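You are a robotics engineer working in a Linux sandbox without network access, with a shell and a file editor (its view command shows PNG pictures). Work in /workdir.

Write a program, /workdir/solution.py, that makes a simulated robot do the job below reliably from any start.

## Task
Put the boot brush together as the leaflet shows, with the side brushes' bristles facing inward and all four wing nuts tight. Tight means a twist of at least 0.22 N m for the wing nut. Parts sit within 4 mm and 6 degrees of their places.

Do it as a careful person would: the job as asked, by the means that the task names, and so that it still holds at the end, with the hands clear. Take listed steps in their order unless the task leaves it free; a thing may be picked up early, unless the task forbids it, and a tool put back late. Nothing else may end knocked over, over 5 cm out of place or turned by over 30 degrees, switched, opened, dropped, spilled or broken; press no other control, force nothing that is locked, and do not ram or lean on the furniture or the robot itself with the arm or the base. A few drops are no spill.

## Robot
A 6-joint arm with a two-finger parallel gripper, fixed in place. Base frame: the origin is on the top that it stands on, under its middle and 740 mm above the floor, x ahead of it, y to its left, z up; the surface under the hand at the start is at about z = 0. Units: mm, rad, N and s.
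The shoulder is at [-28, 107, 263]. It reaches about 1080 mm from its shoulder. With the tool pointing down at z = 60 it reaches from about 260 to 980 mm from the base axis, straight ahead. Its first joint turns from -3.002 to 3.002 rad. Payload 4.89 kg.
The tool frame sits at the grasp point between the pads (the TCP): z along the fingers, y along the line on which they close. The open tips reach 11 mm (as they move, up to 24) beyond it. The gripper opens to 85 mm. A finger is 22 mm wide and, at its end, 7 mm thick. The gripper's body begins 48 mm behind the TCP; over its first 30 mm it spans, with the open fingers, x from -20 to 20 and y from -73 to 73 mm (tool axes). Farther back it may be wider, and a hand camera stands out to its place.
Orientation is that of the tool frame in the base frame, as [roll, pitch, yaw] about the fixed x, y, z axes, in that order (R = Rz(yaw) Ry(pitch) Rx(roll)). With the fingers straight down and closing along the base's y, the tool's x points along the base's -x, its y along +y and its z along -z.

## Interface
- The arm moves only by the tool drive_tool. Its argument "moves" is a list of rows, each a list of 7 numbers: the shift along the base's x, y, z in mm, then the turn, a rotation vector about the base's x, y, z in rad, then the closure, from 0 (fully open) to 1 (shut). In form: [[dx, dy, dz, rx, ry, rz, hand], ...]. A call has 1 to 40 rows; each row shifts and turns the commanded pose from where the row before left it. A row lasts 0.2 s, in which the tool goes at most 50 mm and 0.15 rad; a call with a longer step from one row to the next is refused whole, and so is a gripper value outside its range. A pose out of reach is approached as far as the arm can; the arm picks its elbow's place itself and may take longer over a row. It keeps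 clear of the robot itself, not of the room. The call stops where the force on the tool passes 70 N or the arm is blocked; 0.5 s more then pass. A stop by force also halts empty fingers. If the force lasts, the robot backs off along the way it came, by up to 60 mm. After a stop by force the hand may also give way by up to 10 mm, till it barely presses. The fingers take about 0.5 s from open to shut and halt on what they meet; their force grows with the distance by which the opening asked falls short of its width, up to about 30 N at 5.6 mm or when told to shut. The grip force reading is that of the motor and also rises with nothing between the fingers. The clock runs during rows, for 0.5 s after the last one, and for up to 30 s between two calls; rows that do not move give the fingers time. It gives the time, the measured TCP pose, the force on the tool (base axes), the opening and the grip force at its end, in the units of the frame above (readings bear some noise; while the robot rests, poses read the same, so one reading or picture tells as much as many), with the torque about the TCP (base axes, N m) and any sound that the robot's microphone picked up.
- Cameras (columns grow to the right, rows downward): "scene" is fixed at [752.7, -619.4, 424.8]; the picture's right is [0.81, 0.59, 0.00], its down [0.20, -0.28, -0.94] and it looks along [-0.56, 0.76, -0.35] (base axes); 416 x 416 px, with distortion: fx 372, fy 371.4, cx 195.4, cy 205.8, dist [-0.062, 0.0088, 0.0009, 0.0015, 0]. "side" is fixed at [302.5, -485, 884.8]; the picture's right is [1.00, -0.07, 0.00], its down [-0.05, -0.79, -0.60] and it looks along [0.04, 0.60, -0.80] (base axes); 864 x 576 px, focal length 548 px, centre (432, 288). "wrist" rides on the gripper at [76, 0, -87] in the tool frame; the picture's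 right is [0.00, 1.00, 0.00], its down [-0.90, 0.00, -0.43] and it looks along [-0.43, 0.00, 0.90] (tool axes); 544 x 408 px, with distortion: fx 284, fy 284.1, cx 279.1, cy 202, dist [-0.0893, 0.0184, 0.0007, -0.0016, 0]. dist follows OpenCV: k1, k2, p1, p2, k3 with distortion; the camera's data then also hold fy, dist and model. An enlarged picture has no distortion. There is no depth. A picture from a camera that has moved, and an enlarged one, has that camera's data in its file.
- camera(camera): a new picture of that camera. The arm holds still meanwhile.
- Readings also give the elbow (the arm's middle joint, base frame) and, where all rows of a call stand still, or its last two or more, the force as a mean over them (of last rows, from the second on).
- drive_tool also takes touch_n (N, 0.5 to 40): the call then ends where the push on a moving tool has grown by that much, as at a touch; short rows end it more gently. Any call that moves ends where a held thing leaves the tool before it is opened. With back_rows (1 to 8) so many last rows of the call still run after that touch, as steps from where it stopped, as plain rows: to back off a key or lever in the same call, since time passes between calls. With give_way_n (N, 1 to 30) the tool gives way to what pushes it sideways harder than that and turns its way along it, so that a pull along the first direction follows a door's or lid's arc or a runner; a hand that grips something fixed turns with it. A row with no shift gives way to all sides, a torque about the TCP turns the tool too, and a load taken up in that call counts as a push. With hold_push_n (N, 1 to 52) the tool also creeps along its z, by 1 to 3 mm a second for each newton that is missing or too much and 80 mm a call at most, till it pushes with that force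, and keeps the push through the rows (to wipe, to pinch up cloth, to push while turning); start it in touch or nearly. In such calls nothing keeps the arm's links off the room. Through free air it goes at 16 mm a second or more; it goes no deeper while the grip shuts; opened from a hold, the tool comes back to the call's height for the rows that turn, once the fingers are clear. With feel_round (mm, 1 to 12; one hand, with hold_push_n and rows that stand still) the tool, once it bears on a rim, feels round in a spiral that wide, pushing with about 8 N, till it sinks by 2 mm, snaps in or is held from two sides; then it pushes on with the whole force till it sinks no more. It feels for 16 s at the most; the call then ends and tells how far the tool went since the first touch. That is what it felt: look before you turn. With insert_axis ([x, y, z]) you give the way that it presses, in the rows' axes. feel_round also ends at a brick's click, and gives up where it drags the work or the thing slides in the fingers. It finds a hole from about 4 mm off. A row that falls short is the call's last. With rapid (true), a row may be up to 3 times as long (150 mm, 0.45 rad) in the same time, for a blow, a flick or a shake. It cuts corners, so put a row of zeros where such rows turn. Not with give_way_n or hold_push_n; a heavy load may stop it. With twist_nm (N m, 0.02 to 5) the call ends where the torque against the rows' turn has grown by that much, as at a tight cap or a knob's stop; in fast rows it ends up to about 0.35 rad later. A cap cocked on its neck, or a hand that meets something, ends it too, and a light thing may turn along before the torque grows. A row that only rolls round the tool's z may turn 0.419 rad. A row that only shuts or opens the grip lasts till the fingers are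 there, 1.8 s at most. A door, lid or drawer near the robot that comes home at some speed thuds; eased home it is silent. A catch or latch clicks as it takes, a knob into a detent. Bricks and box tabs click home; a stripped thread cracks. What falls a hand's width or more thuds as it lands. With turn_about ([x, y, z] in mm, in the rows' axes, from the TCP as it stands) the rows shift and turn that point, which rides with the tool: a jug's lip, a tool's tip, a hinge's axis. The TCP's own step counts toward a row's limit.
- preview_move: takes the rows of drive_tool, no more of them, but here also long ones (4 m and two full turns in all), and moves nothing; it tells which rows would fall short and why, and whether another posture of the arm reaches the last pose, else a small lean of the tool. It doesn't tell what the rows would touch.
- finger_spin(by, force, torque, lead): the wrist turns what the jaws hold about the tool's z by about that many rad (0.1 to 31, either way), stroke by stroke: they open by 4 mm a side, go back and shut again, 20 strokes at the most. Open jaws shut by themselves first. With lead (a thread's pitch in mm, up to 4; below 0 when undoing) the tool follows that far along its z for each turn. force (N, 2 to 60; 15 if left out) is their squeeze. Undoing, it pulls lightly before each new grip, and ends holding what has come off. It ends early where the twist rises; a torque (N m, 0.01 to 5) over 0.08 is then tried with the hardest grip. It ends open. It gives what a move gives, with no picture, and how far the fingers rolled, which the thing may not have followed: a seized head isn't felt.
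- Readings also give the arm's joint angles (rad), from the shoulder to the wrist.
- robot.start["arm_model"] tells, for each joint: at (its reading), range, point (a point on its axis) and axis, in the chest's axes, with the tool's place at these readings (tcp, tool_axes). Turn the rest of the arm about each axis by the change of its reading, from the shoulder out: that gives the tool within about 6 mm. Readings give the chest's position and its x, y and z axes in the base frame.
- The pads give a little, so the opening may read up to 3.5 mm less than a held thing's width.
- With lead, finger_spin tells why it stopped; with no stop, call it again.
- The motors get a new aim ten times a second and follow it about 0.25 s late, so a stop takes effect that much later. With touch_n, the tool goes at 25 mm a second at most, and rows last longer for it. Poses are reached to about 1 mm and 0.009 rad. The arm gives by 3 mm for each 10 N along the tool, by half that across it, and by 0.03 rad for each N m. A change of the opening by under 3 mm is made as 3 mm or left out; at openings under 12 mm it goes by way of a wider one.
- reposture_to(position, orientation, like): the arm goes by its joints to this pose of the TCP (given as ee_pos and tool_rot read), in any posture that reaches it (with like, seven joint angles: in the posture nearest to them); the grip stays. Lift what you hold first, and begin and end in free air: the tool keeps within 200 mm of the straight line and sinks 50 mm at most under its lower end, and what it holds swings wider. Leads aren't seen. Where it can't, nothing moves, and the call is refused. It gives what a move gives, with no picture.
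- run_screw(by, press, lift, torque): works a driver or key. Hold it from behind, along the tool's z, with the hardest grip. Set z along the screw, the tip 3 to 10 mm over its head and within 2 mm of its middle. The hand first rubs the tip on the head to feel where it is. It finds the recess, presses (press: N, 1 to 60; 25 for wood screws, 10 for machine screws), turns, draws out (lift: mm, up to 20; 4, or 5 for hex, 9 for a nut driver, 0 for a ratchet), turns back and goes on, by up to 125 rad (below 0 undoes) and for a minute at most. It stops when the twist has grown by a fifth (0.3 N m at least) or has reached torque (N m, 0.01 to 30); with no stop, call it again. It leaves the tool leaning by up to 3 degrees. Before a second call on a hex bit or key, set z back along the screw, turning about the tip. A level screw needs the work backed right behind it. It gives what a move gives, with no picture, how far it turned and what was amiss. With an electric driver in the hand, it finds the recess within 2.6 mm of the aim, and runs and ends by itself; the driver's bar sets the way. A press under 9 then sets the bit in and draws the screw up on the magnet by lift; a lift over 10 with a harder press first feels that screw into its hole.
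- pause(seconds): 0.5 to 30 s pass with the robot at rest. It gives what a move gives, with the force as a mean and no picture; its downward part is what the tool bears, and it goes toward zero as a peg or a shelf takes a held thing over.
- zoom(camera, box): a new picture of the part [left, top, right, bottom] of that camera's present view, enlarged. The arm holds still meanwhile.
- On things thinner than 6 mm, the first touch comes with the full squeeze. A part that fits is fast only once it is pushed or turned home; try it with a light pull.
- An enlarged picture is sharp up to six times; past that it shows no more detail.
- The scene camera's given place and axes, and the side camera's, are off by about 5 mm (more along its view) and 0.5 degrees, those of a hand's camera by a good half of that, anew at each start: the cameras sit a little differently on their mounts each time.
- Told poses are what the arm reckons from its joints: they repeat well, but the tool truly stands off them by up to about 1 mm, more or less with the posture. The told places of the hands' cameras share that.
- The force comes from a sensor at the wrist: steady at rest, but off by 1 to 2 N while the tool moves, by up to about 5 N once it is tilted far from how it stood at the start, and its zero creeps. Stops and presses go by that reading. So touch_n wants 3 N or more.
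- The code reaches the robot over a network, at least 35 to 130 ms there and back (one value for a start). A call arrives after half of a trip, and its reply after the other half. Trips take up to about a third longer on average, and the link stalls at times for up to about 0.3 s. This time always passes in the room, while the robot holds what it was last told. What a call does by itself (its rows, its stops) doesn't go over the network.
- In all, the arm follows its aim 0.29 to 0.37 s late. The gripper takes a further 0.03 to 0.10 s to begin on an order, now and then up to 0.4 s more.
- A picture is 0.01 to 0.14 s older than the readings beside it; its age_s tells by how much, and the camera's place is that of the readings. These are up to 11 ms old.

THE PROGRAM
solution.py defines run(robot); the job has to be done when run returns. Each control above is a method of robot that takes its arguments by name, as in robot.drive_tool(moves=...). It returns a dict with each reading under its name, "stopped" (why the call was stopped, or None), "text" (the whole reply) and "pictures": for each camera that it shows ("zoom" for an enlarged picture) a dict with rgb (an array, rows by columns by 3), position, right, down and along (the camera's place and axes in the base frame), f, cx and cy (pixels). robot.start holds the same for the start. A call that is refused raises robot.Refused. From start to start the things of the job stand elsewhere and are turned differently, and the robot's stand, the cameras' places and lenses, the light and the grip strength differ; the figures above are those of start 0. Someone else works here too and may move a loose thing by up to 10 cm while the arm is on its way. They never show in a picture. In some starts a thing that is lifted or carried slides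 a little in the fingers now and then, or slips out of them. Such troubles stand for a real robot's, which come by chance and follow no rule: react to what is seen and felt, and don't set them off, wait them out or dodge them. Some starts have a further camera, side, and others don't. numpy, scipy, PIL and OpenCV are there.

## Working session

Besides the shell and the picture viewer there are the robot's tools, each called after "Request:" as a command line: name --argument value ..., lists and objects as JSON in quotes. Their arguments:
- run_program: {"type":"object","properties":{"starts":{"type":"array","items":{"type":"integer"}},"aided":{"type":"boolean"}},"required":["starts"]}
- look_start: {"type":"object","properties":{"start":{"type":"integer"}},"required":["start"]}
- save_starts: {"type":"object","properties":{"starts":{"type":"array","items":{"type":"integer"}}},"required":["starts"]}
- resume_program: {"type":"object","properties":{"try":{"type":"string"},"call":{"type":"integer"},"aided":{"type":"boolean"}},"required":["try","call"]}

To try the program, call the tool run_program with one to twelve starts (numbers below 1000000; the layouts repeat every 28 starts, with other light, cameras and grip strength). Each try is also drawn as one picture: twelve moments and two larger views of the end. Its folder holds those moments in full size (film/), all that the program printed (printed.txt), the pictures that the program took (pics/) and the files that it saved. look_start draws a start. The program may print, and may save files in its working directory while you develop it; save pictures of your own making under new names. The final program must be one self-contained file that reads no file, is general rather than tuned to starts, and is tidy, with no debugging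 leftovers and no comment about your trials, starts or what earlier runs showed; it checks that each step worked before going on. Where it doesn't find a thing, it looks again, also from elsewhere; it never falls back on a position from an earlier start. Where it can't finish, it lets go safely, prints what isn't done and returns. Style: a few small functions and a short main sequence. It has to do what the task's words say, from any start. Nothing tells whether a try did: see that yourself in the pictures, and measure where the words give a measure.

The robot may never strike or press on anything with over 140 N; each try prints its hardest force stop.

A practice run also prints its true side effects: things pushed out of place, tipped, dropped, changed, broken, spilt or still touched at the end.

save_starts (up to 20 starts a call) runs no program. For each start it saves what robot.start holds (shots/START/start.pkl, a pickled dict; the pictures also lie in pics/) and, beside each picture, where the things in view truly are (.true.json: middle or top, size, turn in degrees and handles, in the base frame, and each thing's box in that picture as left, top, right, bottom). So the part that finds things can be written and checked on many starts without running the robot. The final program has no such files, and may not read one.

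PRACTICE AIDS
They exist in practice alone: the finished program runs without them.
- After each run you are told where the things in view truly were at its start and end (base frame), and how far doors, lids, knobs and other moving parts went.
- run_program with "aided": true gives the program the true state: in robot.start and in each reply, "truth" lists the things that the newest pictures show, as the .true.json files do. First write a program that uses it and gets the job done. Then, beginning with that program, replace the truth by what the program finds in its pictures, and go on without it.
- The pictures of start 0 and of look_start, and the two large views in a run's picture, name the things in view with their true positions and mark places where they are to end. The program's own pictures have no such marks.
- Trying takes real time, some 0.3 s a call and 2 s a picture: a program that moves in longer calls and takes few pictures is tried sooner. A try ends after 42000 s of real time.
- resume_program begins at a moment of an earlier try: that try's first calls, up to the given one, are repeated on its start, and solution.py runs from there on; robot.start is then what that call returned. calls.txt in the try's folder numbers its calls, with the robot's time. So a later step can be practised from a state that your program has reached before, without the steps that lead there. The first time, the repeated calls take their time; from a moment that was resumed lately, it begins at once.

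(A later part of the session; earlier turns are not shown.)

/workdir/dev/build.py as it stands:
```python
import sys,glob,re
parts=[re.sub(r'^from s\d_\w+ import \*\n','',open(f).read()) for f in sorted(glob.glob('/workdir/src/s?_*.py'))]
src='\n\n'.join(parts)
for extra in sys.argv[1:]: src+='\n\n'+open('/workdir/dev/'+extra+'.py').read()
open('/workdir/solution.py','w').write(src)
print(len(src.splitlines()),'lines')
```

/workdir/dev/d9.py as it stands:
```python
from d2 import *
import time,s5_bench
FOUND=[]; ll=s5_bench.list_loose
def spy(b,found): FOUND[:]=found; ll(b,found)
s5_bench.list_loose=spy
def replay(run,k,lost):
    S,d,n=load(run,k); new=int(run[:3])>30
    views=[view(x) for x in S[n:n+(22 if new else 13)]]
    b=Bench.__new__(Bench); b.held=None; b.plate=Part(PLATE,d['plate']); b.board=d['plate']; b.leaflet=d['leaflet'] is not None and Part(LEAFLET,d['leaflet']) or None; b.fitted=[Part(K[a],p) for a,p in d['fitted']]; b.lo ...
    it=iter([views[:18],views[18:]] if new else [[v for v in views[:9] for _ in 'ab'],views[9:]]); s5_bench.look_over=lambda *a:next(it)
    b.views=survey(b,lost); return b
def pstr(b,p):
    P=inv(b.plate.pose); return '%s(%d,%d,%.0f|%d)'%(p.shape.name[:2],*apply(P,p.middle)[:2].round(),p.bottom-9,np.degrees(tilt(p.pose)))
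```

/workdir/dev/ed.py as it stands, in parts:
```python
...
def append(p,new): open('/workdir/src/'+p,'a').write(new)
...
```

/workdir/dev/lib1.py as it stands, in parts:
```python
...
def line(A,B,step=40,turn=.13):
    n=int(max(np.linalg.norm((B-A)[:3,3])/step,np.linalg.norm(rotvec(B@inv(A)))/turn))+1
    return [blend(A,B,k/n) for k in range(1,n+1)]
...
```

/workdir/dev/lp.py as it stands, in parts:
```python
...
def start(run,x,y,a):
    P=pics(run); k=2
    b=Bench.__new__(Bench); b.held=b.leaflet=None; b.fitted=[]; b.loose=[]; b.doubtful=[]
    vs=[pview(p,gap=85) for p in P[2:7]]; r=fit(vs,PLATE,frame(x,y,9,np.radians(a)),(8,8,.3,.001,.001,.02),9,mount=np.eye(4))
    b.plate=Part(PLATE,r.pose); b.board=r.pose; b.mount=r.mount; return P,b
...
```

Request:
run_program --starts '[294,301,281,283,285,289,291]'

```text
start 294: the program ran to its end; ended at 1652 s after 1057 calls; force stops 1, the hardest at 80 N; side effects: none; picture: runs/038_start294/film.png
truly, at the start (base frame, mm): mud scraper bar middle [491.0, -60.0, 29.0], turned -45.0 degrees; sole brush middle [260.0, 90.0, 28.0], turned -45.0 degrees; sole brush middle [76.0, 253.0, 28.0], turned -45.0 degrees; sole brush middle [423.0, -93.0, 28.0], turned -45.0 degrees; spacer rail middle [251.0, 350.0, 24.0], turned -45.0 degrees; side brush middle [203.0, 430.0, 32.0], turned -34.0 degrees; top bar middle [138.0, 463.0, 15.0], turned -45.0 degrees; spacer rail middle [520.0, 81.0, 24.0], turned -45.0 degrees; side brush middle [601.0, 22.0, 32.0], turned -47.0 degrees; top bar middle [633.0, -32.0, 15.0], turned -45.0 degrees; wing nut middle [27.0, 414.0, 8.0], turned 52.0 degrees; wing nut middle [88.0, 343.0, 19.0], turned 45.0 degrees; wing nut middle [119.0, 283.0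, 18.0], turned -155.0 degrees; wing nut middle [166.0, 265.0, 19.0], turned 45.0 degrees
truly, at the end (base frame, mm): mud scraper bar middle [314.0, 143.0, 37.0], turned -45.0 degrees; sole brush middle [376.0, 204.0, 36.0], turned -46.0 degrees; sole brush middle [409.0, 238.0, 36.0], turned 134.0 degrees; sole brush middle [342.0, 170.0, 36.0], turned 135.0 degrees; spacer rail middle [302.0, 279.0, 46.0], turned -46.0 degrees; side brush middle [313.0, 269.0, 83.0], turned -45.0 degrees; top bar middle [302.0, 279.0, 112.0], turned -46.0 degrees; spacer rail middle [450.0, 130.0, 46.0], turned 135.0 degrees; side brush middle [440.0, 140.0, 83.0], turned 134.0 degrees; top bar middle [449.0, 129.0, 112.0], turned -46.0 degrees; wing nut middle [484.0, 163.0, 128.0], turned 10.0 degrees; wing nut middle [336.0, 313.0, 128.0], turned -139.0 degrees; wing nut middle [415.0, 96.0, 128.0], turned 166.0 degrees; wing nut middle [268.0, 245.0, 128.0], turned 13.0 degrees; boot brush plate middle [365.0, 194.0, 67.0], turned -45.0 degrees; blue work board middle [336.0, 165.0, 5.0], turned -45.0 degrees
Setback: a move ended early (stopped in row 2: the held thing left the tool; the commanded pose is now the measured one)
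The boot brush is assembled.

start 301: the program ran to its end; ended at 1852 s after 1141 calls; force stops 0; side effects: none; picture: runs/038_start301/film.png
truly, at the start (base frame, mm): mud scraper bar middle [456.0, -25.0, 29.0], turned -45.0 degrees; sole brush middle [224.0, 125.0, 28.0], turned -45.0 degrees; sole brush middle [41.0, 288.0, 28.0], turned -45.0 degrees; sole brush middle [375.0, -154.0, 25.0], turned 1.0 degrees; spacer rail middle [216.0, 385.0, 24.0], turned -45.0 degrees; side brush middle [159.0, 442.0, 32.0], turned -45.0 degrees; top bar middle [103.0, 498.0, 15.0], turned -45.0 degrees; spacer rail middle [484.0, 117.0, 24.0], turned -45.0 degrees; side brush middle [541.0, 60.0, 32.0], turned 135.0 degrees; top bar middle [590.0, -12.0, 15.0], turned -40.0 degrees; wing nut middle [14.0, 417.0, 19.0], turned 45.0 degrees; wing nut middle [53.0, 378.0, 19.0], turned 45.0 degrees; wing nut middle [92.0, 339.0, 19.0], turned 45.0 degrees; wing nut middle [117.0, 293.0, 18.0], turned 42.0 degrees; boot brush leaflet middle [503.0, 383.0, 133.0], turned -46.0 degrees; boot brush plate middle [329.0, 230.0, 67.0], turned -45.0 degrees
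truly, at the end (base frame, mm): mud scraper bar middle [278.0, 179.0, 37.0], turned -45.0 degrees; sole brush middle [340.0, 241.0, 36.0], turned 135.0 degrees; sole brush middle [374.0, 275.0, 36.0], turned -45.0 degrees; sole brush middle [306.0, 206.0, 36.0], turned -45.0 degrees; spacer rail middle [266.0, 315.0, 46.0], turned -45.0 degrees; side brush middle [276.0, 304.0, 83.0], turned -45.0 degrees; top bar middle [266.0, 315.0, 112.0], turned -45.0 degrees; spacer rail middle [415.0, 166.0, 46.0], turned -45.0 degrees; side brush middle [404.0, 177.0, 83.0], turned 135.0 degrees; top bar middle [415.0, 166.0, 112.0], turned -45.0 degrees; wing nut middle [380.0, 132.0, 128.0], turned -41.0 degrees; wing nut middle [300.0, 349.0, 128.0], turned -144.0 degrees; wing nut middle [232.0, 281.0, 128.0], turned 46.0 degrees; wing nut middle [448.0, 200.0, 128.0], turned 8.0 degrees; boot brush plate middle [329.0, 230.0, 67.0], turned -45.0 degrees; blue work board middle [301.0, 201.0, 5.0], turned -45.0 degrees
Setback: a move ended early (stopped in row 5: the held thing left the tool; the commanded pose is now the measured one)
Setback: a move ended early (stopped in row 2: the held thing left the tool; the commanded pose is now the measured one)
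The boot brush is assembled.

start 281: the program ran to its end; ended at 1540 s after 958 calls; force stops 0; side effects: none; picture: runs/038_start281/film.png
truly, at the start (base frame, mm): mud scraper bar middle [395.0, -34.0, 29.0], turned -26.0 degrees; sole brush middle [224.0, 125.0, 28.0], turned -45.0 degrees; sole brush middle [41.0, 288.0, 28.0], turned -45.0 degrees; sole brush middle [347.0, -114.0, 23.0], turned -53.0 degrees; spacer rail middle [216.0, 385.0, 24.0], turned -45.0 degrees; side brush middle [163.0, 459.0, 32.0], turned 144.0 degrees; top bar middle [103.0, 498.0, 15.0], turned -45.0 degrees; spacer rail middle [484.0, 117.0, 24.0], turned -45.0 degrees; side brush middle [582.0, 93.0, 32.0], turned 129.0 degrees; top bar middle [665.0, 25.0, 15.0], turned -47.0 degrees; wing nut middle [52.0, 374.0, 18.0], turned 143.0 degrees; wing nut middle [-63.0, 315.0, 8.0], turned -146.0 degrees; wing nut middle [92.0, 339.0, 19.0], turned 45.0 degrees; wing nut middle [131.0, 300.0, 19.0], turned 45.0 degrees; boot brush leaflet middle [494.0, 396.0, 133.0], turned -47.0 degrees; boot brush plate middle [329.0, 230.0, 67.0], turned -45.0 degrees
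truly, at the end (base frame, mm): mud scraper bar middle [278.0, 178.0, 37.0], turned 136.0 degrees; sole brush middle [339.0, 241.0, 36.0], turned -45.0 degrees; sole brush middle [372.0, 274.0, 36.0], turned 135.0 degrees; sole brush middle [305.0, 206.0, 36.0], turned 135.0 degrees; spacer rail middle [264.0, 313.0, 46.0], turned -45.0 degrees; side brush middle [275.0, 303.0, 83.0], turned -45.0 degrees; top bar middle [265.0, 314.0, 112.0], turned -45.0 degrees; spacer rail middle [413.0, 166.0, 46.0], turned -45.0 degrees; side brush middle [403.0, 176.0, 83.0], turned 134.0 degrees; top bar middle [414.0, 166.0, 112.0], turned -45.0 degrees; wing nut middle [379.0, 132.0, 128.0], turned -167.0 degrees; wing nut middle [447.0, 200.0, 128.0], turned -169.0 degrees; wing nut middle [298.0, 348.0, 128.0], turned -146.0 degrees; wing nut middle [230.0, 280.0, 128.0], turned 66.0 degrees; boot brush plate middle [328.0, 230.0, 67.0], turned -45.0 degrees; blue work board middle [300.0, 201.0, 5.0], turned -45.0 degrees
The boot brush is assembled.

start 283: the program ran to its end; ended at 1593 s after 1038 calls; force stops 0; side effects: none; picture: runs/038_start283/film.png
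truly, at the start (base frame, mm): mud scraper bar middle [456.0, -25.0, 29.0], turned -45.0 degrees; sole brush middle [224.0, 125.0, 28.0], turned -45.0 degrees; sole brush middle [41.0, 288.0, 28.0], turned -45.0 degrees; sole brush middle [343.0, -113.0, 26.0], turned -167.0 degrees; spacer rail middle [216.0, 385.0, 24.0], turned -45.0 degrees; side brush middle [159.0, 442.0, 32.0], turned -45.0 degrees; top bar middle [103.0, 499.0, 15.0], turned -45.0 degrees; spacer rail middle [484.0, 117.0, 24.0], turned -45.0 degrees; side brush middle [541.0, 60.0, 32.0], turned 135.0 degrees; top bar middle [598.0, 4.0, 15.0], turned -45.0 degrees; wing nut middle [2.0, 408.0, 18.0], turned -43.0 degrees; wing nut middle [53.0, 378.0, 19.0], turned 45.0 degrees; wing nut middle [92.0, 339.0, 19.0], turned 45.0 degrees; wing nut middle [131.0, 301.0, 19.0], turned 45.0 degrees; boot brush plate middle [329.0, 230.0, 67.0], turned -45.0 degrees; boot brush leaflet middle [514.0, 381.0, 133.0], turned -44.0 degrees
truly, at the end (base frame, mm): mud scraper bar middle [278.0, 179.0, 37.0], turned 135.0 degrees; sole brush middle [340.0, 240.0, 36.0], turned -45.0 degrees; sole brush middle [373.0, 275.0, 36.0], turned -45.0 degrees; sole brush middle [306.0, 206.0, 36.0], turned 135.0 degrees; spacer rail middle [265.0, 314.0, 46.0], turned -45.0 degrees; side brush middle [277.0, 305.0, 83.0], turned -45.0 degrees; top bar middle [266.0, 316.0, 112.0], turned -45.0 degrees; spacer rail middle [414.0, 166.0, 46.0], turned -45.0 degrees; side brush middle [403.0, 177.0, 83.0], turned 135.0 degrees; top bar middle [414.0, 165.0, 112.0], turned -45.0 degrees; wing nut middle [448.0, 200.0, 128.0], turned -176.0 degrees; wing nut middle [380.0, 132.0, 128.0], turned -167.0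 degrees; wing nut middle [300.0, 349.0, 128.0], turned -142.0 degrees; wing nut middle [232.0, 281.0, 128.0], turned 36.0 degrees; boot brush plate middle [329.0, 230.0, 67.0], turned -45.0 degrees; blue work board middle [300.0, 201.0, 5.0], turned -45.0 degrees
Setback: the side brush has moved
The boot brush is assembled.

start 285: the program ran to its end; ended at 1909 s after 1208 calls; force stops 0; side effects: none; picture: runs/038_start285/film.png
truly, at the start (base frame, mm): mud scraper bar middle [255.0, -340.0, 29.0], turned -90.0 degrees; sole brush middle [197.0, -70.0, 28.0], turned -90.0 degrees; sole brush middle [183.0, 175.0, 28.0], turned -90.0 degrees; sole brush middle [136.0, -339.0, 27.0], turned -126.0 degrees; spacer rail middle [375.0, 120.0, 24.0], turned -90.0 degrees; side brush middle [375.0, 200.0, 32.0], turned -90.0 degrees; top bar middle [375.0, 280.0, 15.0], turned -90.0 degrees; spacer rail middle [356.0, -254.0, 24.0], turned 101.0 degrees; side brush middle [375.0, -340.0, 32.0], turned 90.0 degrees; top bar middle [375.0, -420.0, 15.0], turned -90.0 degrees; wing nut middle [269.0, 276.0, 18.0], turned 32.0 degrees; wing nut middle [118.0, 227.0, 9.0], turned -179.0 degrees; wing nut middle [279.0, 323.0, 10.0], turned 2.0 degrees; wing nut middle [245.0, 109.0, 18.0], turned 101.0 degrees; boot brush leaflet middle [572.0, -86.0, 133.0], turned -90.0 degrees; boot brush plate middle [345.0, -70.0, 67.0], turned -90.0 degrees
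truly, at the end (base frame, mm): mud scraper bar middle [272.0, -69.0, 37.0], turned -90.0 degrees; sole brush middle [408.0, -69.0, 36.0], turned -90.0 degrees; sole brush middle [360.0, -70.0, 36.0], turned 90.0 degrees; sole brush middle [312.0, -70.0, 36.0], turned 90.0 degrees; spacer rail middle [360.0, 35.0, 46.0], turned -90.0 degrees; side brush middle [360.0, 20.0, 83.0], turned -90.0 degrees; top bar middle [360.0, 36.0, 112.0], turned -90.0 degrees; spacer rail middle [360.0, -175.0, 46.0], turned 90.0 degrees; side brush middle [361.0, -160.0, 83.0], turned 90.0 degrees; top bar middle [360.0, -175.0, 112.0], turned -90.0 degrees; wing nut middle [408.0, 35.0, 128.0], turned 149.0 degrees; wing nut middle [312.0, -175.0, 128.0], turned -63.0 degrees; wing nut middle [408.0, -175.0, 128.0], turned 117.0 degrees; wing nut middle [312.0, 35.0, 128.0], turned -32.0 degrees; boot brush plate middle [345.0, -70.0, 67.0], turned -90.0 degrees; blue work board middle [305.0, -70.0, 5.0], turned -90.0 degrees
The boot brush is assembled.

start 289: the program ran to its end; ended at 1481 s after 877 calls; force stops 0; side effects: none; picture: runs/038_start289/film.png
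truly, at the start (base frame, mm): mud scraper bar middle [456.0, -25.0, 29.0], turned -45.0 degrees; sole brush middle [224.0, 125.0, 28.0], turned -45.0 degrees; sole brush middle [41.0, 288.0, 28.0], turned -45.0 degrees; sole brush middle [374.0, -155.0, 25.0], turned 22.0 degrees; spacer rail middle [228.0, 401.0, 24.0], turned 156.0 degrees; side brush middle [145.0, 455.0, 32.0], turned -41.0 degrees; top bar middle [148.0, 561.0, 15.0], turned 128.0 degrees; spacer rail middle [484.0, 117.0, 24.0], turned -45.0 degrees; side brush middle [541.0, 60.0, 32.0], turned 135.0 degrees; top bar middle [653.0, 57.0, 15.0], turned 114.0 degrees; wing nut middle [14.0, 417.0, 19.0], turned 45.0 degrees; wing nut middle [53.0, 378.0, 19.0], turned 45.0 degrees; wing nut middle [92.0, 339.0, 19.0], turned 45.0 degrees; wing nut middle [131.0, 322.0, 18.0], turned 31.0 degrees; boot brush plate middle [329.0, 230.0, 67.0], turned -45.0 degrees; blue work board middle [301.0, 202.0, 5.0], turned -45.0 degrees
truly, at the end (base frame, mm): mud scraper bar middle [278.0, 179.0, 37.0], turned 135.0 degrees; sole brush middle [340.0, 241.0, 36.0], turned 135.0 degrees; sole brush middle [373.0, 275.0, 36.0], turned 135.0 degrees; sole brush middle [306.0, 207.0, 36.0], turned -45.0 degrees; spacer rail middle [265.0, 316.0, 46.0], turned 135.0 degrees; side brush middle [275.0, 304.0, 83.0], turned -45.0 degrees; top bar middle [265.0, 315.0, 112.0], turned 135.0 degrees; spacer rail middle [414.0, 167.0, 46.0], turned -45.0 degrees; side brush middle [403.0, 178.0, 83.0], turned 135.0 degrees; top bar middle [414.0, 166.0, 112.0], turned 135.0 degrees; wing nut middle [380.0, 133.0, 128.0], turned 179.0 degrees; wing nut middle [299.0, 349.0, 128.0], turned -137.0 degrees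; wing nut middle [231.0, 281.0, 128.0], turned -134.0 degrees; wing nut middle [448.0, 201.0, 128.0], turned 12.0 degrees; boot brush plate middle [329.0, 230.0, 67.0], turned -45.0 degrees; blue work board middle [300.0, 201.0, 5.0], turned -45.0 degrees
The boot brush is assembled.

start 291: the program ran to its end; ended at 1670 s after 1097 calls; force stops 0; side effects: none; picture: runs/038_start291/film.png
truly, at the start (base frame, mm): mud scraper bar middle [456.0, -25.0, 29.0], turned -45.0 degrees; sole brush middle [224.0, 125.0, 28.0], turned -45.0 degrees; sole brush middle [41.0, 288.0, 28.0], turned -45.0 degrees; sole brush middle [385.0, -109.0, 27.0], turned -55.0 degrees; spacer rail middle [204.0, 378.0, 24.0], turned 137.0 degrees; side brush middle [159.0, 442.0, 32.0], turned -45.0 degrees; top bar middle [103.0, 498.0, 15.0], turned -45.0 degrees; spacer rail middle [484.0, 129.0, 24.0], turned -40.0 degrees; side brush middle [541.0, 60.0, 32.0], turned 135.0 degrees; top bar middle [617.0, 13.0, 15.0], turned 152.0 degrees; wing nut middle [-62.0, 316.0, 8.0], turned -111.0 degrees; wing nut middle [42.0, 419.0, 18.0], turned -37.0 degrees; wing nut middle [92.0, 339.0, 19.0], turned 45.0 degrees; wing nut middle [131.0, 300.0, 19.0], turned 45.0 degrees; boot brush leaflet middle [491.0, 392.0, 133.0], turned -45.0 degrees; boot brush plate middle [329.0, 230.0, 67.0], turned -45.0 degrees
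truly, at the end (base frame, mm): mud scraper bar middle [278.0, 177.0, 37.0], turned -45.0 degrees; sole brush middle [340.0, 240.0, 36.0], turned -45.0 degrees; sole brush middle [373.0, 273.0, 36.0], turned -45.0 degrees; sole brush middle [305.0, 206.0, 36.0], turned 135.0 degrees; spacer rail middle [265.0, 314.0, 46.0], turned 135.0 degrees; side brush middle [276.0, 303.0, 83.0], turned -45.0 degrees; top bar middle [265.0, 314.0, 112.0], turned -45.0 degrees; spacer rail middle [413.0, 165.0, 46.0], turned -45.0 degrees; side brush middle [403.0, 176.0, 83.0], turned 134.0 degrees; top bar middle [414.0, 165.0, 112.0], turned 135.0 degrees; wing nut middle [447.0, 199.0, 128.0], turned -166.0 degrees; wing nut middle [379.0, 131.0, 128.0], turned -167.0 degrees; wing nut middle [299.0, 348.0, 128.0], turned -139.0 degrees; wing nut middle [231.0, 280.0, 128.0], turned 45.0 degrees; boot brush plate middle [329.0, 229.0, 67.0], turned -45.0 degrees; blue work board middle [300.0, 201.0, 5.0], turned -45.0 degrees
Setback: the fingers missed the spacer rail
The boot brush is assembled.
```

```bash
cd /workdir; cmp solution.py dev/final_c.py && echo same; ls runs/038_start294; cat runs/038_start294/printed.txt; grep -v "drive_tool$\|preview_move$\|camera$\|zoom$" runs/038_start294/calls.txt | head -20; ls runs/038_start294/pics | wc -l; cat dev/lp.py
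```

```text
same
calls.txt
film
film.png
pics
printed.txt
solution.py
Setback: a move ended early (stopped in row 2: the held thing left the tool; the commanded pose is now the measured one)
The boot brush is assembled.
514 821.2 s reposture_to
857 1354.1 s reposture_to
278
from d9 import *
import json,os,s5_bench
S0=shots('022_start37'); v=view(S0[0]); CAM=inv(v.tool)@v.told; del S0
def pics(run):
    out=[]
    for f in sorted(glob.glob(f'/workdir/runs/{run}/pics/*.json'),key=lambda f:int(os.path.basename(f).split('_')[0])):
        if 'scene' in f or 'side' in f or 'true' in f: continue
        p=json.load(open(f)); p['file']=f[:-4]+'png'; p['n']=int(os.path.basename(f).split('_')[0]); out.append(p)
    return out
def pview(p,mount=np.eye(4),gap=60):
    p=dict(p,rgb=cv2.imread(p['file'])[...,::-1].copy()); T=np.eye(4); T[:3]=np.c_[p['right'],p['down'],p['along'],p['position']]
    return View(p,T@inv(CAM),gap,mount)
def start(run,x,y,a):
    P=pics(run); k=2
    b=Bench.__new__(Bench); b.held=b.leaflet=None; b.fitted=[]; b.loose=[]; b.doubtful=[]
    vs=[pview(p,gap=85) for p in P[2:7]]; r=fit(vs,PLATE,frame(x,y,9,np.radians(a)),(8,8,.3,.001,.001,.02),9,mount=np.eye(4))
    b.plate=Part(PLATE,r.pose); b.board=r.pose; b.mount=r.mount; return P,b
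def resurvey(b,views,lost=None):
    it=iter([views[:9],views[9:]]); s5_bench.look_over=lambda *a:next(it); survey(b,lost)
FOUND=[]; ll=s5_bench.list_loose
def spy(b,found): FOUND[:]=found; ll(b,found)
s5_bench.list_loose=spy
```

View /workdir/runs/038_start294/film.png

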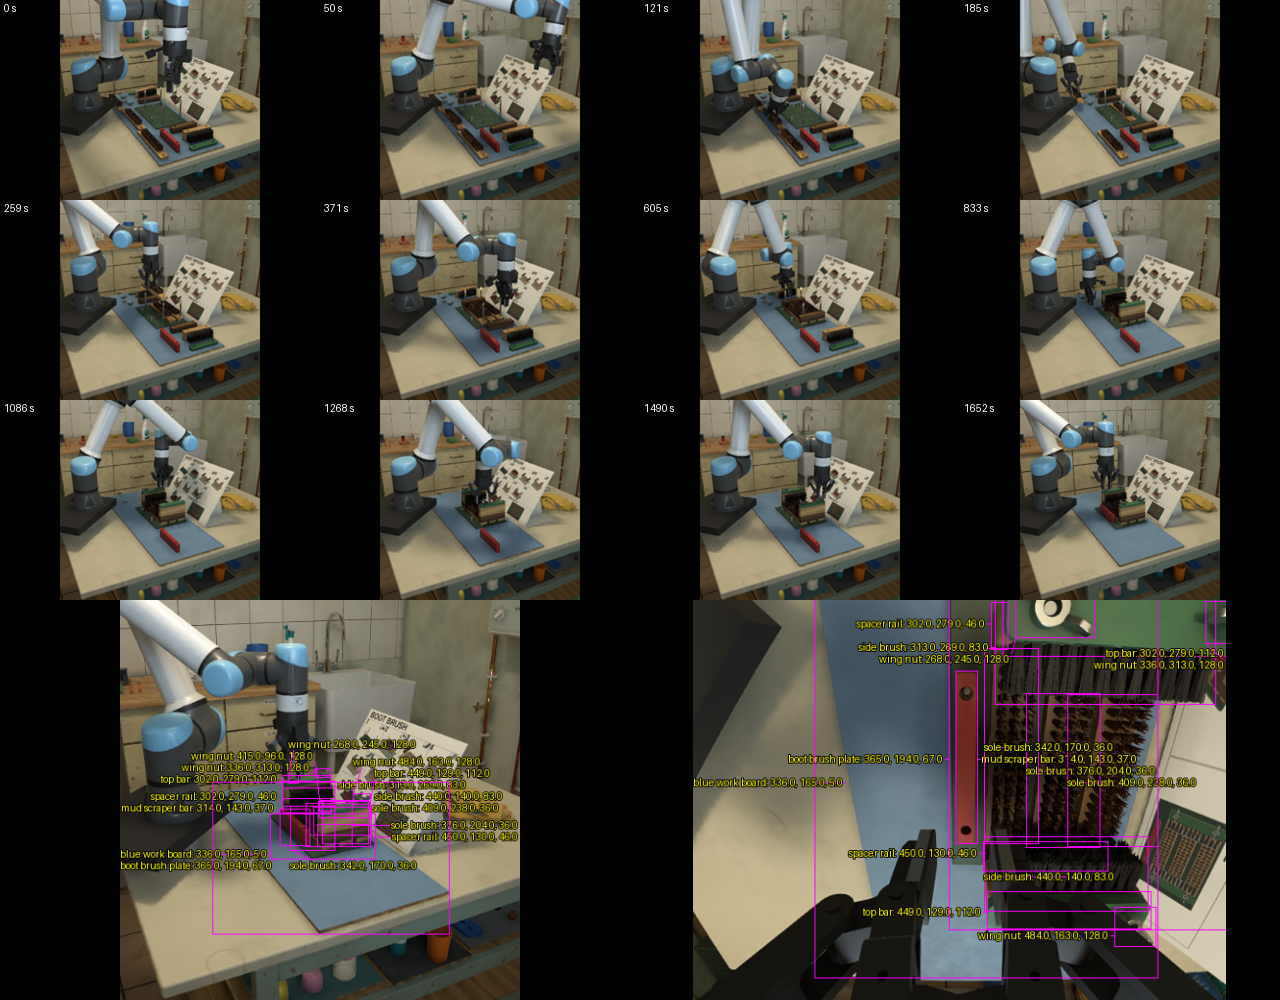

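```bash
cd /workdir; python3 dev/build.py hook
```

```text
1521 lines
```

Request:
run_program --starts '[294,322]'

```text
start 294: the program ran to its end; ended at 1761 s after 1212 calls; force stops 0; side effects: none; picture: runs/039_start294/film.png
truly, at the start (base frame, mm): mud scraper bar middle [491.0, -60.0, 29.0], turned -45.0 degrees; sole brush middle [260.0, 90.0, 28.0], turned -45.0 degrees; sole brush middle [76.0, 253.0, 28.0], turned -45.0 degrees; sole brush middle [423.0, -93.0, 28.0], turned -45.0 degrees; spacer rail middle [251.0, 350.0, 24.0], turned -45.0 degrees; side brush middle [203.0, 430.0, 32.0], turned -34.0 degrees; top bar middle [138.0, 463.0, 15.0], turned -45.0 degrees; spacer rail middle [520.0, 81.0, 24.0], turned -45.0 degrees; side brush middle [601.0, 22.0, 32.0], turned -47.0 degrees; top bar middle [633.0, -32.0, 15.0], turned -45.0 degrees; wing nut middle [27.0, 414.0, 8.0], turned 52.0 degrees; wing nut middle [88.0, 343.0, 19.0], turned 45.0 degrees; wing nut middle [119.0, 283.0, 18.0], turned -155.0 degrees; wing nut middle [166.0, 265.0, 19.0], turned 45.0 degrees
truly, at the end (base frame, mm): mud scraper bar middle [312.0, 143.0, 37.0], turned -45.0 degrees; sole brush middle [376.0, 204.0, 36.0], turned 134.0 degrees; sole brush middle [409.0, 237.0, 36.0], turned -45.0 degrees; sole brush middle [340.0, 170.0, 36.0], turned 134.0 degrees; spacer rail middle [302.0, 279.0, 46.0], turned -45.0 degrees; side brush middle [313.0, 269.0, 83.0], turned -46.0 degrees; top bar middle [302.0, 279.0, 112.0], turned -46.0 degrees; spacer rail middle [449.0, 129.0, 46.0], turned -45.0 degrees; side brush middle [439.0, 140.0, 83.0], turned 134.0 degrees; top bar middle [449.0, 129.0, 112.0], turned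 -46.0 degrees; wing nut middle [483.0, 163.0, 128.0], turned -13.0 degrees; wing nut middle [336.0, 313.0, 128.0], turned -138.0 degrees; wing nut middle [415.0, 96.0, 128.0], turned -16.0 degrees; wing nut middle [267.0, 245.0, 128.0], turned 13.0 degrees; boot brush plate middle [364.0, 194.0, 67.0], turned -45.0 degrees; blue work board middle [336.0, 166.0, 5.0], turned -45.0 degrees
Setback: a move ended early (stopped in row 2: the held thing left the tool; the commanded pose is now the measured one)
The boot brush is assembled.
real 4378 s, cpu 513 s, sim 1761 s, 141 pictures

start 322: the program ran to its end; ended at 1662 s after 997 calls; force stops 0; side effects: none; picture: runs/039_start322/film.png
truly, at the start (base frame, mm): mud scraper bar middle [491.0, -60.0, 29.0], turned -45.0 degrees; sole brush middle [260.0, 90.0, 28.0], turned -45.0 degrees; sole brush middle [76.0, 253.0, 28.0], turned -45.0 degrees; sole brush middle [423.0, -93.0, 28.0], turned -45.0 degrees; spacer rail middle [251.0, 350.0, 24.0], turned -45.0 degrees; side brush middle [203.0, 430.0, 32.0], turned -34.0 degrees; top bar middle [138.0, 463.0, 15.0], turned -45.0 degrees; spacer rail middle [520.0, 81.0, 24.0], turned -45.0 degrees; side brush middle [601.0, 22.0, 32.0], turned -47.0 degrees; top bar middle [633.0, -32.0, 15.0], turned -45.0 degrees; wing nut middle [27.0, 414.0, 8.0], turned 52.0 degrees; wing nut middle [88.0, 343.0, 19.0], turned 45.0 degrees; wing nut middle [119.0, 283.0, 18.0], turned -155.0 degrees; wing nut middle [166.0, 265.0, 19.0], turned 45.0 degrees; boot brush leaflet middle [527.0, 357.0, 133.0], turned -45.0 degrees; boot brush plate middle [364.0, 194.0, 67.0], turned -45.0 degrees
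truly, at the end (base frame, mm): mud scraper bar middle [315.0, 144.0, 37.0], turned -44.0 degrees; sole brush middle [376.0, 206.0, 36.0], turned -45.0 degrees; sole brush middle [410.0, 240.0, 36.0], turned -45.0 degrees; sole brush middle [342.0, 172.0, 36.0], turned 136.0 degrees; spacer rail middle [302.0, 281.0, 46.0], turned -44.0 degrees; side brush middle [312.0, 270.0, 83.0], turned -44.0 degrees; top bar middle [301.0, 280.0, 112.0], turned -44.0 degrees; spacer rail middle [451.0, 133.0, 46.0], turned -45.0 degrees; side brush middle [441.0, 143.0, 83.0], turned 135.0 degrees; top bar middle [451.0, 133.0, 112.0], turned -44.0 degrees; wing nut middle [484.0, 167.0, 128.0], turned 5.0 degrees; wing nut middle [335.0, 314.0, 128.0], turned -138.0 degrees; wing nut middle [417.0, 98.0, 128.0], turned 164.0 degrees; wing nut middle [267.0, 246.0, 128.0], turned 13.0 degrees; boot brush plate middle [365.0, 196.0, 67.0], turned -45.0 degrees; blue work board middle [336.0, 166.0, 5.0], turned -45.0 degrees
Setback: a move ended early (stopped in row 2: the held thing left the tool; the commanded pose is now the measured one)
The boot brush is assembled.
real 4411 s, cpu 540 s, sim 1662 s, 129 pictures
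```

```bash
cd /workdir; python3 dev/build.py; python3 - <<'EOF'
import glob,re,numpy as np
rows=[]
for f in sorted(glob.glob('runs/03[2-9]*/log.txt')):
    for l in open(f):
        m=re.search(r' F \[([^\]]*)\]',l)
        if m:
            F=np.linalg.norm([float(x) for x in m[1].split(',')])
            if F>17 or ('stopped' in l and 'touch_n' not in l and 'twist_nm' not in l and 'held thing' not in l): rows.append((F,f.split('/')[1],l.strip()))
for F,r,l in sorted(rows,reverse=True)[:14]: print('%.0f'%F,r,re.sub(r' M \[.*?\]','',l)[:210])
EOF
grep -E "REARR|INSPECT wing|PUSH|FITTED wing|SETBACK|reposture" runs/039_start294/log.txt | cut -c1-120
```

```text
1446 lines
 590.6 INSPECT wing(-190,-90,-1.0|89|0) shots 69
 749.0 FITTED wing nut call 494 real 1772
 759.1 INSPECT wing(-299,-90,-0.1|89|0) shots 75
 903.0 FITTED wing nut call 599 real 2282
 910.2 INSPECT wing(-234,-110,-0.3|-109|90) shots 81
 944.3 SETBACK a move ended early (stopped in row 2: the held thing left the tool; the commanded pose is now the measure
1075.3 INSPECT wing(-250,-92,0.6|-149|129) shots 106
1127.3 REARRANGE wing(-250,-92,0.6|-149|129) True gap 41.4 -> wing(-245,-45,0.0|90|63)
1134.0 INSPECT wing(-228,-45,0.6|88|129) shots 109
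1169.3 REARRANGE wing(-228,-45,0.6|88|129) True gap 15.5 -> wing(-210,10,0.0|88|129)
1174.7 INSPECT wing(-203,11,-0.2|105|89) shots 112
1221.8 REARRANGE wing(-203,11,-0.2|105|89) True gap 18.1 -> wing(-286,64,0.0|59|90)
1230.7 INSPECT wing(-282,64,-0.4|62|89) shots 115
1272.9 REARRANGE wing(-282,64,-0.4|62|89) True gap 28.5 -> wing(-322,-45,0.0|98|24)
1279.4 INSPECT wing(-325,-55,-0.6|132|0) shots 118
1426.4 FITTED wing nut call 987 real 3699
1433.2 INSPECT wing(-395,-85,-9.6|97|89) shots 124
1475.4 REARRANGE wing(-395,-85,-9.6|97|89) True gap 15.2 -> wing(-325,-97,0.0|52|89)
1482.1 INSPECT wing(-317,-98,0.1|127|89) shots 127
1527.2 REARRANGE wing(-317,-98,0.1|127|89) True gap 28.1 -> wing(-241,-46,-0.0|79|24)
1534.1 INSPECT wing(-247,-37,-0.6|62|0) shots 130
1701.4 FITTED wing nut call 1171 real 4287
```

```bash
cd /workdir; python3 - <<'EOF'
L=[l.split() for l in open('runs/038_start294/calls.txt') if l[0].isdigit()]
t0=0; out=[]; line=''
for n,t,_,name in L:
    t=float(t); d=t-t0; t0=t
    if name=='preview_move': continue
    if name in('camera','zoom'):
        if line.count(' ')>6: out.append(line); line=''
        line+=' [%s@%s %.0fs]'%(name[0],n,t)
    else: line+=' %.1f'%d
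out.append(line)
for o in out:
    if 200<float(o.split('s]')[0].split()[-1])<500: print(o[:420])
EOF
```

```text
 [c@127 212s] 4.1 [c@130 216s] 1.7 [c@133 218s] 14.3 3.9
 [c@138 237s] 0.9 0.9 3.9 0.9 0.9 0.9 0.9 1.3 0.9 0.9 1.1 6.5
 [c@152 257s] 1.5 0.9 0.9 0.9 0.9 0.9 0.9 0.9 0.9 2.1 6.5 1.1 2.9 0.8
 [c@167 279s] 6.5 [c@170 286s] 1.7 [c@173 288s] 5.8 3.9
 [c@178 298s] 0.9 0.9 3.9 0.9 0.9 1.1 0.9 1.3 1.0 1.1 1.7
 [c@191 313s] 1.5 0.9 0.9 0.9 0.9 0.9 0.9 0.9 0.9 2.1 6.1 1.1 2.9 0.9
 [c@206 335s] 3.9 [c@209 339s] 1.7 [c@212 341s] 5.6 3.9
 [c@217 350s] 1.0 0.9 3.9 0.9 0.9 0.9 0.9 1.1 1.3 1.5 1.2 0.9 1.1 4.1 3.3 4.1
 [c@235 379s] [z@236 379s] 2.1 [c@239 381s]
 [z@240 381s] 1.9 [c@243 383s] [z@244 383s] 2.9
 [c@247 387s] [z@248 387s] 2.2 [c@251 389s]
 [z@252 389s] 2.9 [c@255 392s] [z@256 392s] 2.1
 [c@259 394s] [z@260 394s] 2.1 [c@263 397s]
 [z@264 397s] 1.9 [c@267 399s] [z@268 399s] 3.9
 [c@271 412s] 6.3 [c@274 419s] 6.1 [c@277 425s] 6.1
 [c@280 432s] 8.5 [c@283 470s] 1.7 [c@286 472s] 6.7 4.1
 [c@291 483s] 1.0 0.9 0.9 3.7 0.9 0.9 0.9 0.9 0.9 1.1 0.9 0.9 0.9 0.9 1.1 8.9 2.3 3.7 1.1 2.9 0.9 4.9
```

```bash
cd /workdir; python3 - <<'EOF'
L=[l.split() for l in open('runs/038_start294/calls.txt') if l[0].isdigit()]
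t0=0; out=[]; line=''
for n,t,_,name in L:
    t=float(t); d=t-t0; t0=t
    if name=='preview_move' or t<480: continue
    if name in('camera','zoom'):
        if line.count(' ')>12: out.append(line); line=''
        line+=' [%s@%s %.0fs]'%(name[0],n,t)
    else: line+=(' R' if name[0]=='r' else ' ')+('%.1f'%d).lstrip('0')
out.append(line)
print('\n'.join(out))
EOF
```

```text
 4.1 [c@291 483s] 1.0 .9 .9 3.7 .9 .9 .9 .9 .9 1.1 .9 .9 .9 .9 1.1 8.9 2.3 3.7 1.1 2.9 .9 4.9
 [c@316 526s] 1.7 [c@319 528s] 6.2 8.7 [c@324 543s] 1.0 .9 3.9 .9 .9 .9 1.3 .9 .9 .9 1.5 1.1 3.8
 [c@339 562s] 1.5 .9 .9 .9 2.1 5.9 1.2 2.9 .8 [c@349 579s] 3.5
 [c@352 583s] 1.7 [c@355 585s] 8.8 3.9 [c@360 598s] 1.0 3.9 .9 1.1 1.1 1.1 1.3 1.5 .9 1.1 2.1
 [c@373 614s] 1.5 .9 .9 .9 .9 2.2 4.5 1.1 2.9 .9 [c@384 631s] 4.0
 [c@387 635s] 1.7 [c@390 637s] 8.2 3.9 [c@395 649s] 1.0 3.9 .9 .9 .9 1.0 .8 1.0 .9 1.1 1.1 1.1 1.3 1.5 .9 1.1 6.3
 [c@414 675s] 1.4 .9 .9 .9 2.1 1.8 1.5 3.7 1.5 [c@425 690s] 1.5 .9 .9 .9 1.1 .9 2.1 5.0 1.5 2.9 1.0
 [c@437 709s] 3.9 [c@440 713s] 1.7 [c@443 715s] 5.8 3.9 [c@448 725s] .9 3.9 .9 .9 .9 .9 1.3 1.5 1.2 2.3
 [c@460 740s] 1.5 .9 .9 .9 .9 2.1 2.4 1.5 3.0 .8 [c@471 755s] 3.9
 [c@474 759s] 1.7 [c@477 761s] 5.7 3.9 [c@482 771s] 1.0 3.9 .9 1.1 1.1 .9 1.3 1.6 1.1 2.3
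 [c@494 786s] 1.5 .9 .9 .9 .9 2.1 2.6 1.1 2.9 1.0 [c@505 801s] 2.9
 [z@508 804s] 2.5 [z@511 807s] 4.1 R4.8 .9 5.3 [z@519 828s] 1.0 3.9 .9 .9 .8 .9 1.4 1.1 1.0 2.0 1.5 1.1 4.7
 [c@534 849s] 1.5 [z@536 851s] 1.2 .8 1.0 .8 .9 1.8 6.7 1.1 1.1 2.3 .9 1.1 2.3 1.1 2.3 .9 1.4 2.2 1.3 2.3 .9 1.1 2.3 1.8 2.2 .9 1.3 2.4 1.1 2.3 .9 .9 1.3 2.3 1.1 2.4 .9 .8 1.4 2.3 1.1 2.3 .9 .9 1.3 4.2 2.4 2.2 .9 1.1 3.3 1.1 2.3 .9 1.1 3.3 1.1 2.3 .9 1.3 2.8 1.1 1.1 1.1 1.1 1.1 1.1 1.1 .9 .9 1.1 .9
 [z@609 964s] 3.1 [z@612 968s] 6.1 [z@615 974s] 5.2 1.7 [z@620 981s] .9 3.9 .9 .9 1.1 1.1 1.1 2.0 1.5 1.1 2.5
 [c@633 998s] 1.5 .9 [z@636 1001s] 1.2 1.6 6.7 1.3 1.1 2.3 .9 .9 1.1 2.6 1.1 2.3 .9 .9 1.4 2.3 1.5 2.3 .9 .9 1.1 2.3 1.1 2.3 .9 .9 1.1 2.3 1.1 2.3 .9 .9 1.3 2.3 1.5 2.3 .9 .9 1.1 2.6 1.5 2.3 1.0 .8 1.3 3.6 1.1 2.4 .8 .9 1.3 3.3 1.1 2.4 .8 .9 1.1 3.9 1.6 2.2 .9 .9 1.3 2.5 1.1 1.1 1.1 1.1 1.1 1.1 .9 .9 1.1 .9
 [z@711 1116s] 2.9 [z@714 1119s] 1.9 [z@717 1121s] 5.7 4.3 [z@722 1131s] 1.0 .9 .9 4.3 .9 .9 .9 .9 1.1 1.1 1.6 1.5 1.7 .9 1.1 6.1 3.2 .9 1.1 2.9 .9 4.7
 [z@747 1171s] 1.9 [z@750 1173s] 5.0 2.1 [z@755 1181s] .9 .9 3.9 1.0 .8 .9 .9 1.2 1.1 1.1 1.9 .9 1.1 6.7
 [c@771 1204s] 1.5 [z@773 1206s] 1.1 .9 .9 .9 .9 .9 .9 1.7 6.8 1.1 1.1 2.3 .9 .9 1.1 2.3 1.5 2.3 .9 .9 1.1 2.3 1.5 2.5 .9 1.1 2.3 1.1 2.3 .9 1.1 2.3 1.1 2.3 .9 1.1 2.3 1.6 2.3 .9 1.3 3.3 1.5 2.3 .9 .9 1.3 3.3 1.1 2.3 .9 1.3 3.3 1.5 2.3 .9 1.1 3.3 1.5 2.3 .9 1.2 2.7 1.1 1.1 1.1 1.1 1.1 1.1 .9 .9 1.1 .9
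 [z@847 1320s] 8.7 1.0 [z@851 1330s] 6.1 [z@854 1337s] 5.8 R5.1 1.1 5.3
 [z@862 1361s] 1.0 3.9 .9 1.1 .9 .9 .9 .9 1.3 .9 1.3 1.4 1.1 1.1 2.3 3.1 1.0 1.0 3.0 .9 4.5
 [z@886 1394s] 1.9 [z@889 1396s] 6.6 6.1 [z@894 1410s] 1.0 .9 3.9 .9 .9 1.1 1.1 1.1 1.7 2.2 .6 1.1 1.1 4.3 3.1 .9 1.1 2.9 .9 4.7
 [z@917 1445s] 1.9 [z@920 1448s] 5.8 1.9 [z@925 1455s] 1.0 3.9 .9 .8 1.1 1.1 1.1 1.6 1.5 1.1 5.5
 [c@938 1475s] 1.5 .9 [z@941 1478s] 1.1 .9 .9 1.7 7.1 1.2 1.1 2.4 .9 .9 1.2 2.6 1.5 2.3 .9 .9 1.3 2.3 1.5 2.3 .9 .9 1.1 2.3 1.5 2.3 .9 .9 1.1 2.3 1.5 2.3 .9 .9 .9 1.1 2.3 1.5 2.3 .9 .9 1.1 2.3 1.5 2.3 .9 .9 1.1 3.5 1.5 2.3 .9 .9 .9 1.5 3.4 1.7 2.3 .9 .9 1.1 3.3 1.5 2.3 .9 .9 1.3 2.6 1.1 1.2 1.1 1.1 1.1 1.1 .9 .9 1.1 .9
 [z@1020 1598s] 3.1 [c@1023 1602s] 1.7 [c@1026 1603s] 6.0 3.8 [c@1031 1613s] 1.0 3.9 .9 .9 1.1 1.0 1.1 1.0 .9 1.1 3.1
 [c@1044 1630s] 1.5 1.3 .9 .9 2.1 2.5 1.1 2.9 .9 [c@1054 1644s] 1.1 4.1 2.9
```

```bash
cd /workdir; cat > dev/e22.py <<'EOF'
def experiment(robot):
    print(robot.start['text'][:420])
    r=robot.camera(camera='wrist'); print([(t['name'],t['centre'],t['tilt'],t['yaw'],t['foot_top_z']) for t in r['truth'] if t['name'] in('side brush','spacer rail')])
EOF
python3 dev/build.py hook e22
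```

```text
1526 lines
```

Request:
resume_program --try "038_start294" --call 421 --aided true

```text
start 294: the program ran to its end; ended at 685 s after 1 calls; force stops 1, the hardest at 80 N; side effects: bb side1 is still touched; picture: runs/040_start294/film.png
truly, at the start (base frame, mm): mud scraper bar middle [491.0, -60.0, 29.0], turned -45.0 degrees; sole brush middle [260.0, 90.0, 28.0], turned -45.0 degrees; sole brush middle [76.0, 253.0, 28.0], turned -45.0 degrees; sole brush middle [423.0, -93.0, 28.0], turned -45.0 degrees; spacer rail middle [251.0, 350.0, 24.0], turned -45.0 degrees; side brush middle [203.0, 430.0, 32.0], turned -34.0 degrees; top bar middle [138.0, 463.0, 15.0], turned -45.0 degrees; spacer rail middle [520.0, 81.0, 24.0], turned -45.0 degrees; side brush middle [601.0, 22.0, 32.0], turned -47.0 degrees; top bar middle [633.0, -32.0, 15.0], turned -45.0 degrees; wing nut middle [27.0, 414.0, 8.0], turned 52.0 degrees; wing nut middle [88.0, 343.0, 19.0], turned 45.0 degrees; wing nut middle [119.0, 283.0, 18.0], turned -155.0 degrees; wing nut middle [166.0, 265.0, 19.0], turned 45.0 degrees
truly, at the end (base frame, mm): mud scraper bar middle [491.0, -60.0, 29.0], turned -45.0 degrees; sole brush middle [375.0, 205.0, 36.0], turned -45.0 degrees; sole brush middle [408.0, 239.0, 36.0], turned 135.0 degrees; sole brush middle [341.0, 171.0, 36.0], turned 135.0 degrees; spacer rail middle [301.0, 280.0, 46.0], turned -45.0 degrees; side brush middle [312.0, 269.0, 84.0], turned -45.0 degrees; top bar middle [138.0, 463.0, 15.0], turned -45.0 degrees; spacer rail middle [450.0, 131.0, 46.0], turned 135.0 degrees; side brush middle [439.0, 140.0, 125.0], turned 134.0 degrees; top bar middle [633.0, -32.0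, 15.0], turned -45.0 degrees; wing nut middle [27.0, 414.0, 8.0], turned 52.0 degrees; wing nut middle [89.0, 343.0, 19.0], turned 45.0 degrees; wing nut middle [121.0, 284.0, 17.0], turned -155.0 degrees; wing nut middle [166.0, 265.0, 19.0], turned 45.0 degrees; boot brush plate middle [365.0, 194.0, 67.0], turned -45.0 degrees; blue work board middle [336.0, 166.0, 5.0], turned -45.0 degrees
clock: 684.9
ee_pos: [439.3, 140.5, 138.5]
tool_rot: [3.135, -0.009, -2.365]
wrist_force: [0.7, 0.1, -2.5]
wrist_torque: [0.0, 0.24, 0.01]
finger_gap: 53.6
grip_force: 28.0
joint angles: [0.017, 0.089, 0.0, 2.372, 2.45, 1.571, -0.759]
elbow: [96.9, 8.0, 685.7]
joints allow a turn about the tool's z of: [3.665, -2.269]
chest position: [0.1, -0.0, 263.0]
chest axes: [[1.0, 0.0, -0.0001], [0.0, 1.0, 0.0], [0.0001, 0.0, 
[('spacer rail', [301.0, 280.0, 46.0], 0, -45.0, [31.0, 61.0]), ('side brush', [312.0, 269.0, 84.0], 0, -45.0, [61.0, 106.0]), ('spacer rail', [450.0, 131.0, 46.0], 180, 135.0, [31.0, 61.0]), ('side brush', [439.0, 140.0, 125.0], 5, 134.0, [97.0, 153.0])]
real 1 s, cpu 2 s, sim 0 s, 0 pictures
```

```bash
cd /workdir; python3 dev/build.py; ls runs/038_start294/pics | grep png | sed -n '40,75p' | tr '\n' ' '; python3 - <<'EOF'
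import cv2,glob,numpy as np
L=[l.split() for l in open('runs/038_start294/calls.txt') if l[0].isdigit()]
calls=[int(l[0]) for l in L if l[3] in('camera','zoom')]
fs=[f for f in sorted(glob.glob('runs/038_start294/pics/*.png')) if '/000_' not in f]
print(len(calls),len(fs))
ims=[cv2.imread(fs[calls.index(c)])[:300] for c in (209,283,291,316,324,339)]
cv2.imwrite('dev/m.png',np.vstack([np.hstack(ims[:3]),np.hstack(ims[3:])]))
EOF
```

```text
1446 lines
111_wrist.png 117_wrist.png 132_wrist.png 147_wrist.png 150_wrist.png 154_wrist.png 160_wrist.png 175_wrist.png 192_wrist.png 195_wrist.png 198_wrist.png 204_wrist.png 218_wrist.png 234_wrist.png 237_wrist.png 240_wrist.png 246_wrist.png 265_wrist.png 266_zoom.png 269_wrist.png 270_zoom.png 273_wrist.png 274_zoom.png 277_wrist.png 278_zoom.png 281_wrist.png 282_zoom.png 286_wrist.png 287_zoom.png 290_wrist.png 291_zoom.png 294_wrist.png 295_zoom.png 298_wrist.png 299_zoom.png 302_wrist.png 136 136
```

View /workdir/dev/m.png

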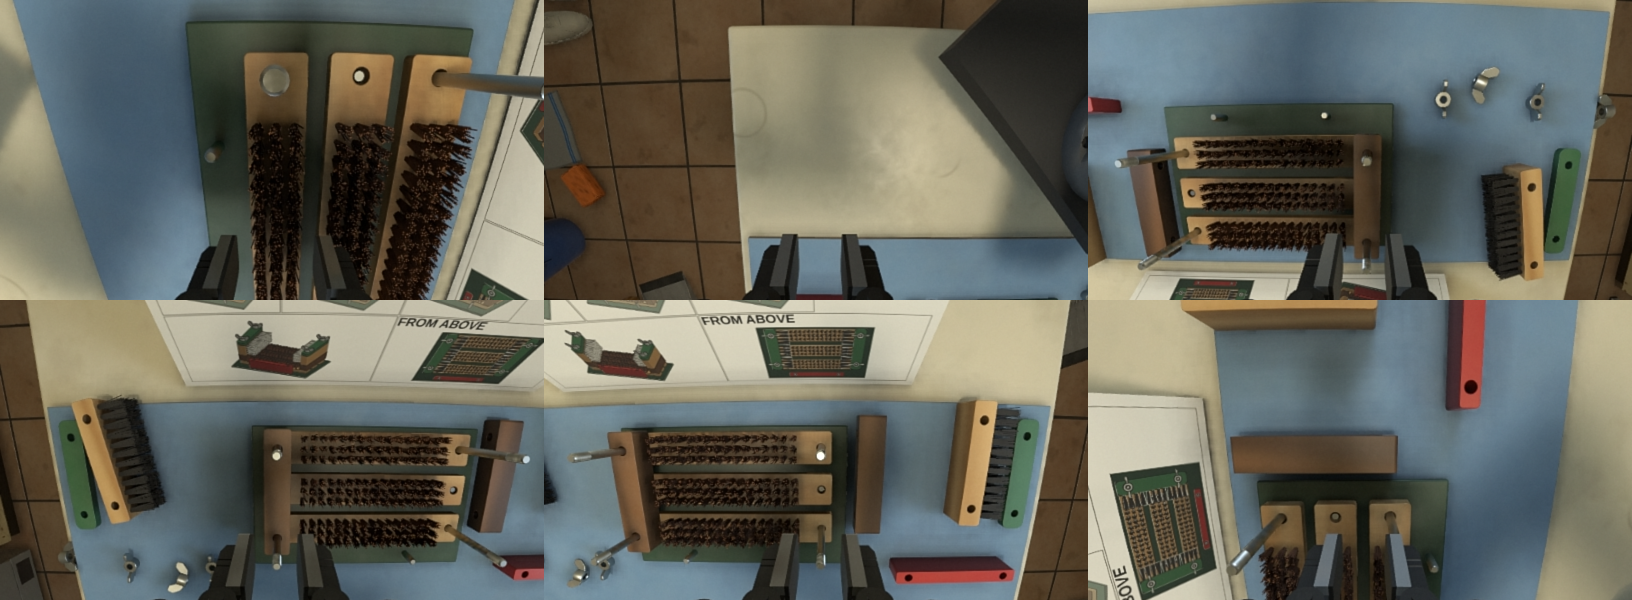

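```bash
cd /workdir; python3 - <<'EOF'
import cv2,glob,numpy as np,os
L=[l.split() for l in open('runs/038_start294/calls.txt') if l[0].isdigit()]
calls=[int(l[0]) for l in L if l[3] in('camera','zoom')]
fs=[f for f in sorted(glob.glob('runs/038_start294/pics/*.png'),key=lambda f:int(os.path.basename(f).split('_')[0])) if '/000_' not in f]
ims=[cv2.imread(fs[calls.index(c)])[:320] for c in (209,212,217,316,319,324)]
cv2.imwrite('dev/m.png',np.vstack([np.hstack(ims[:3]),np.hstack(ims[3:])]))
EOF
```

```text
(no output)
```

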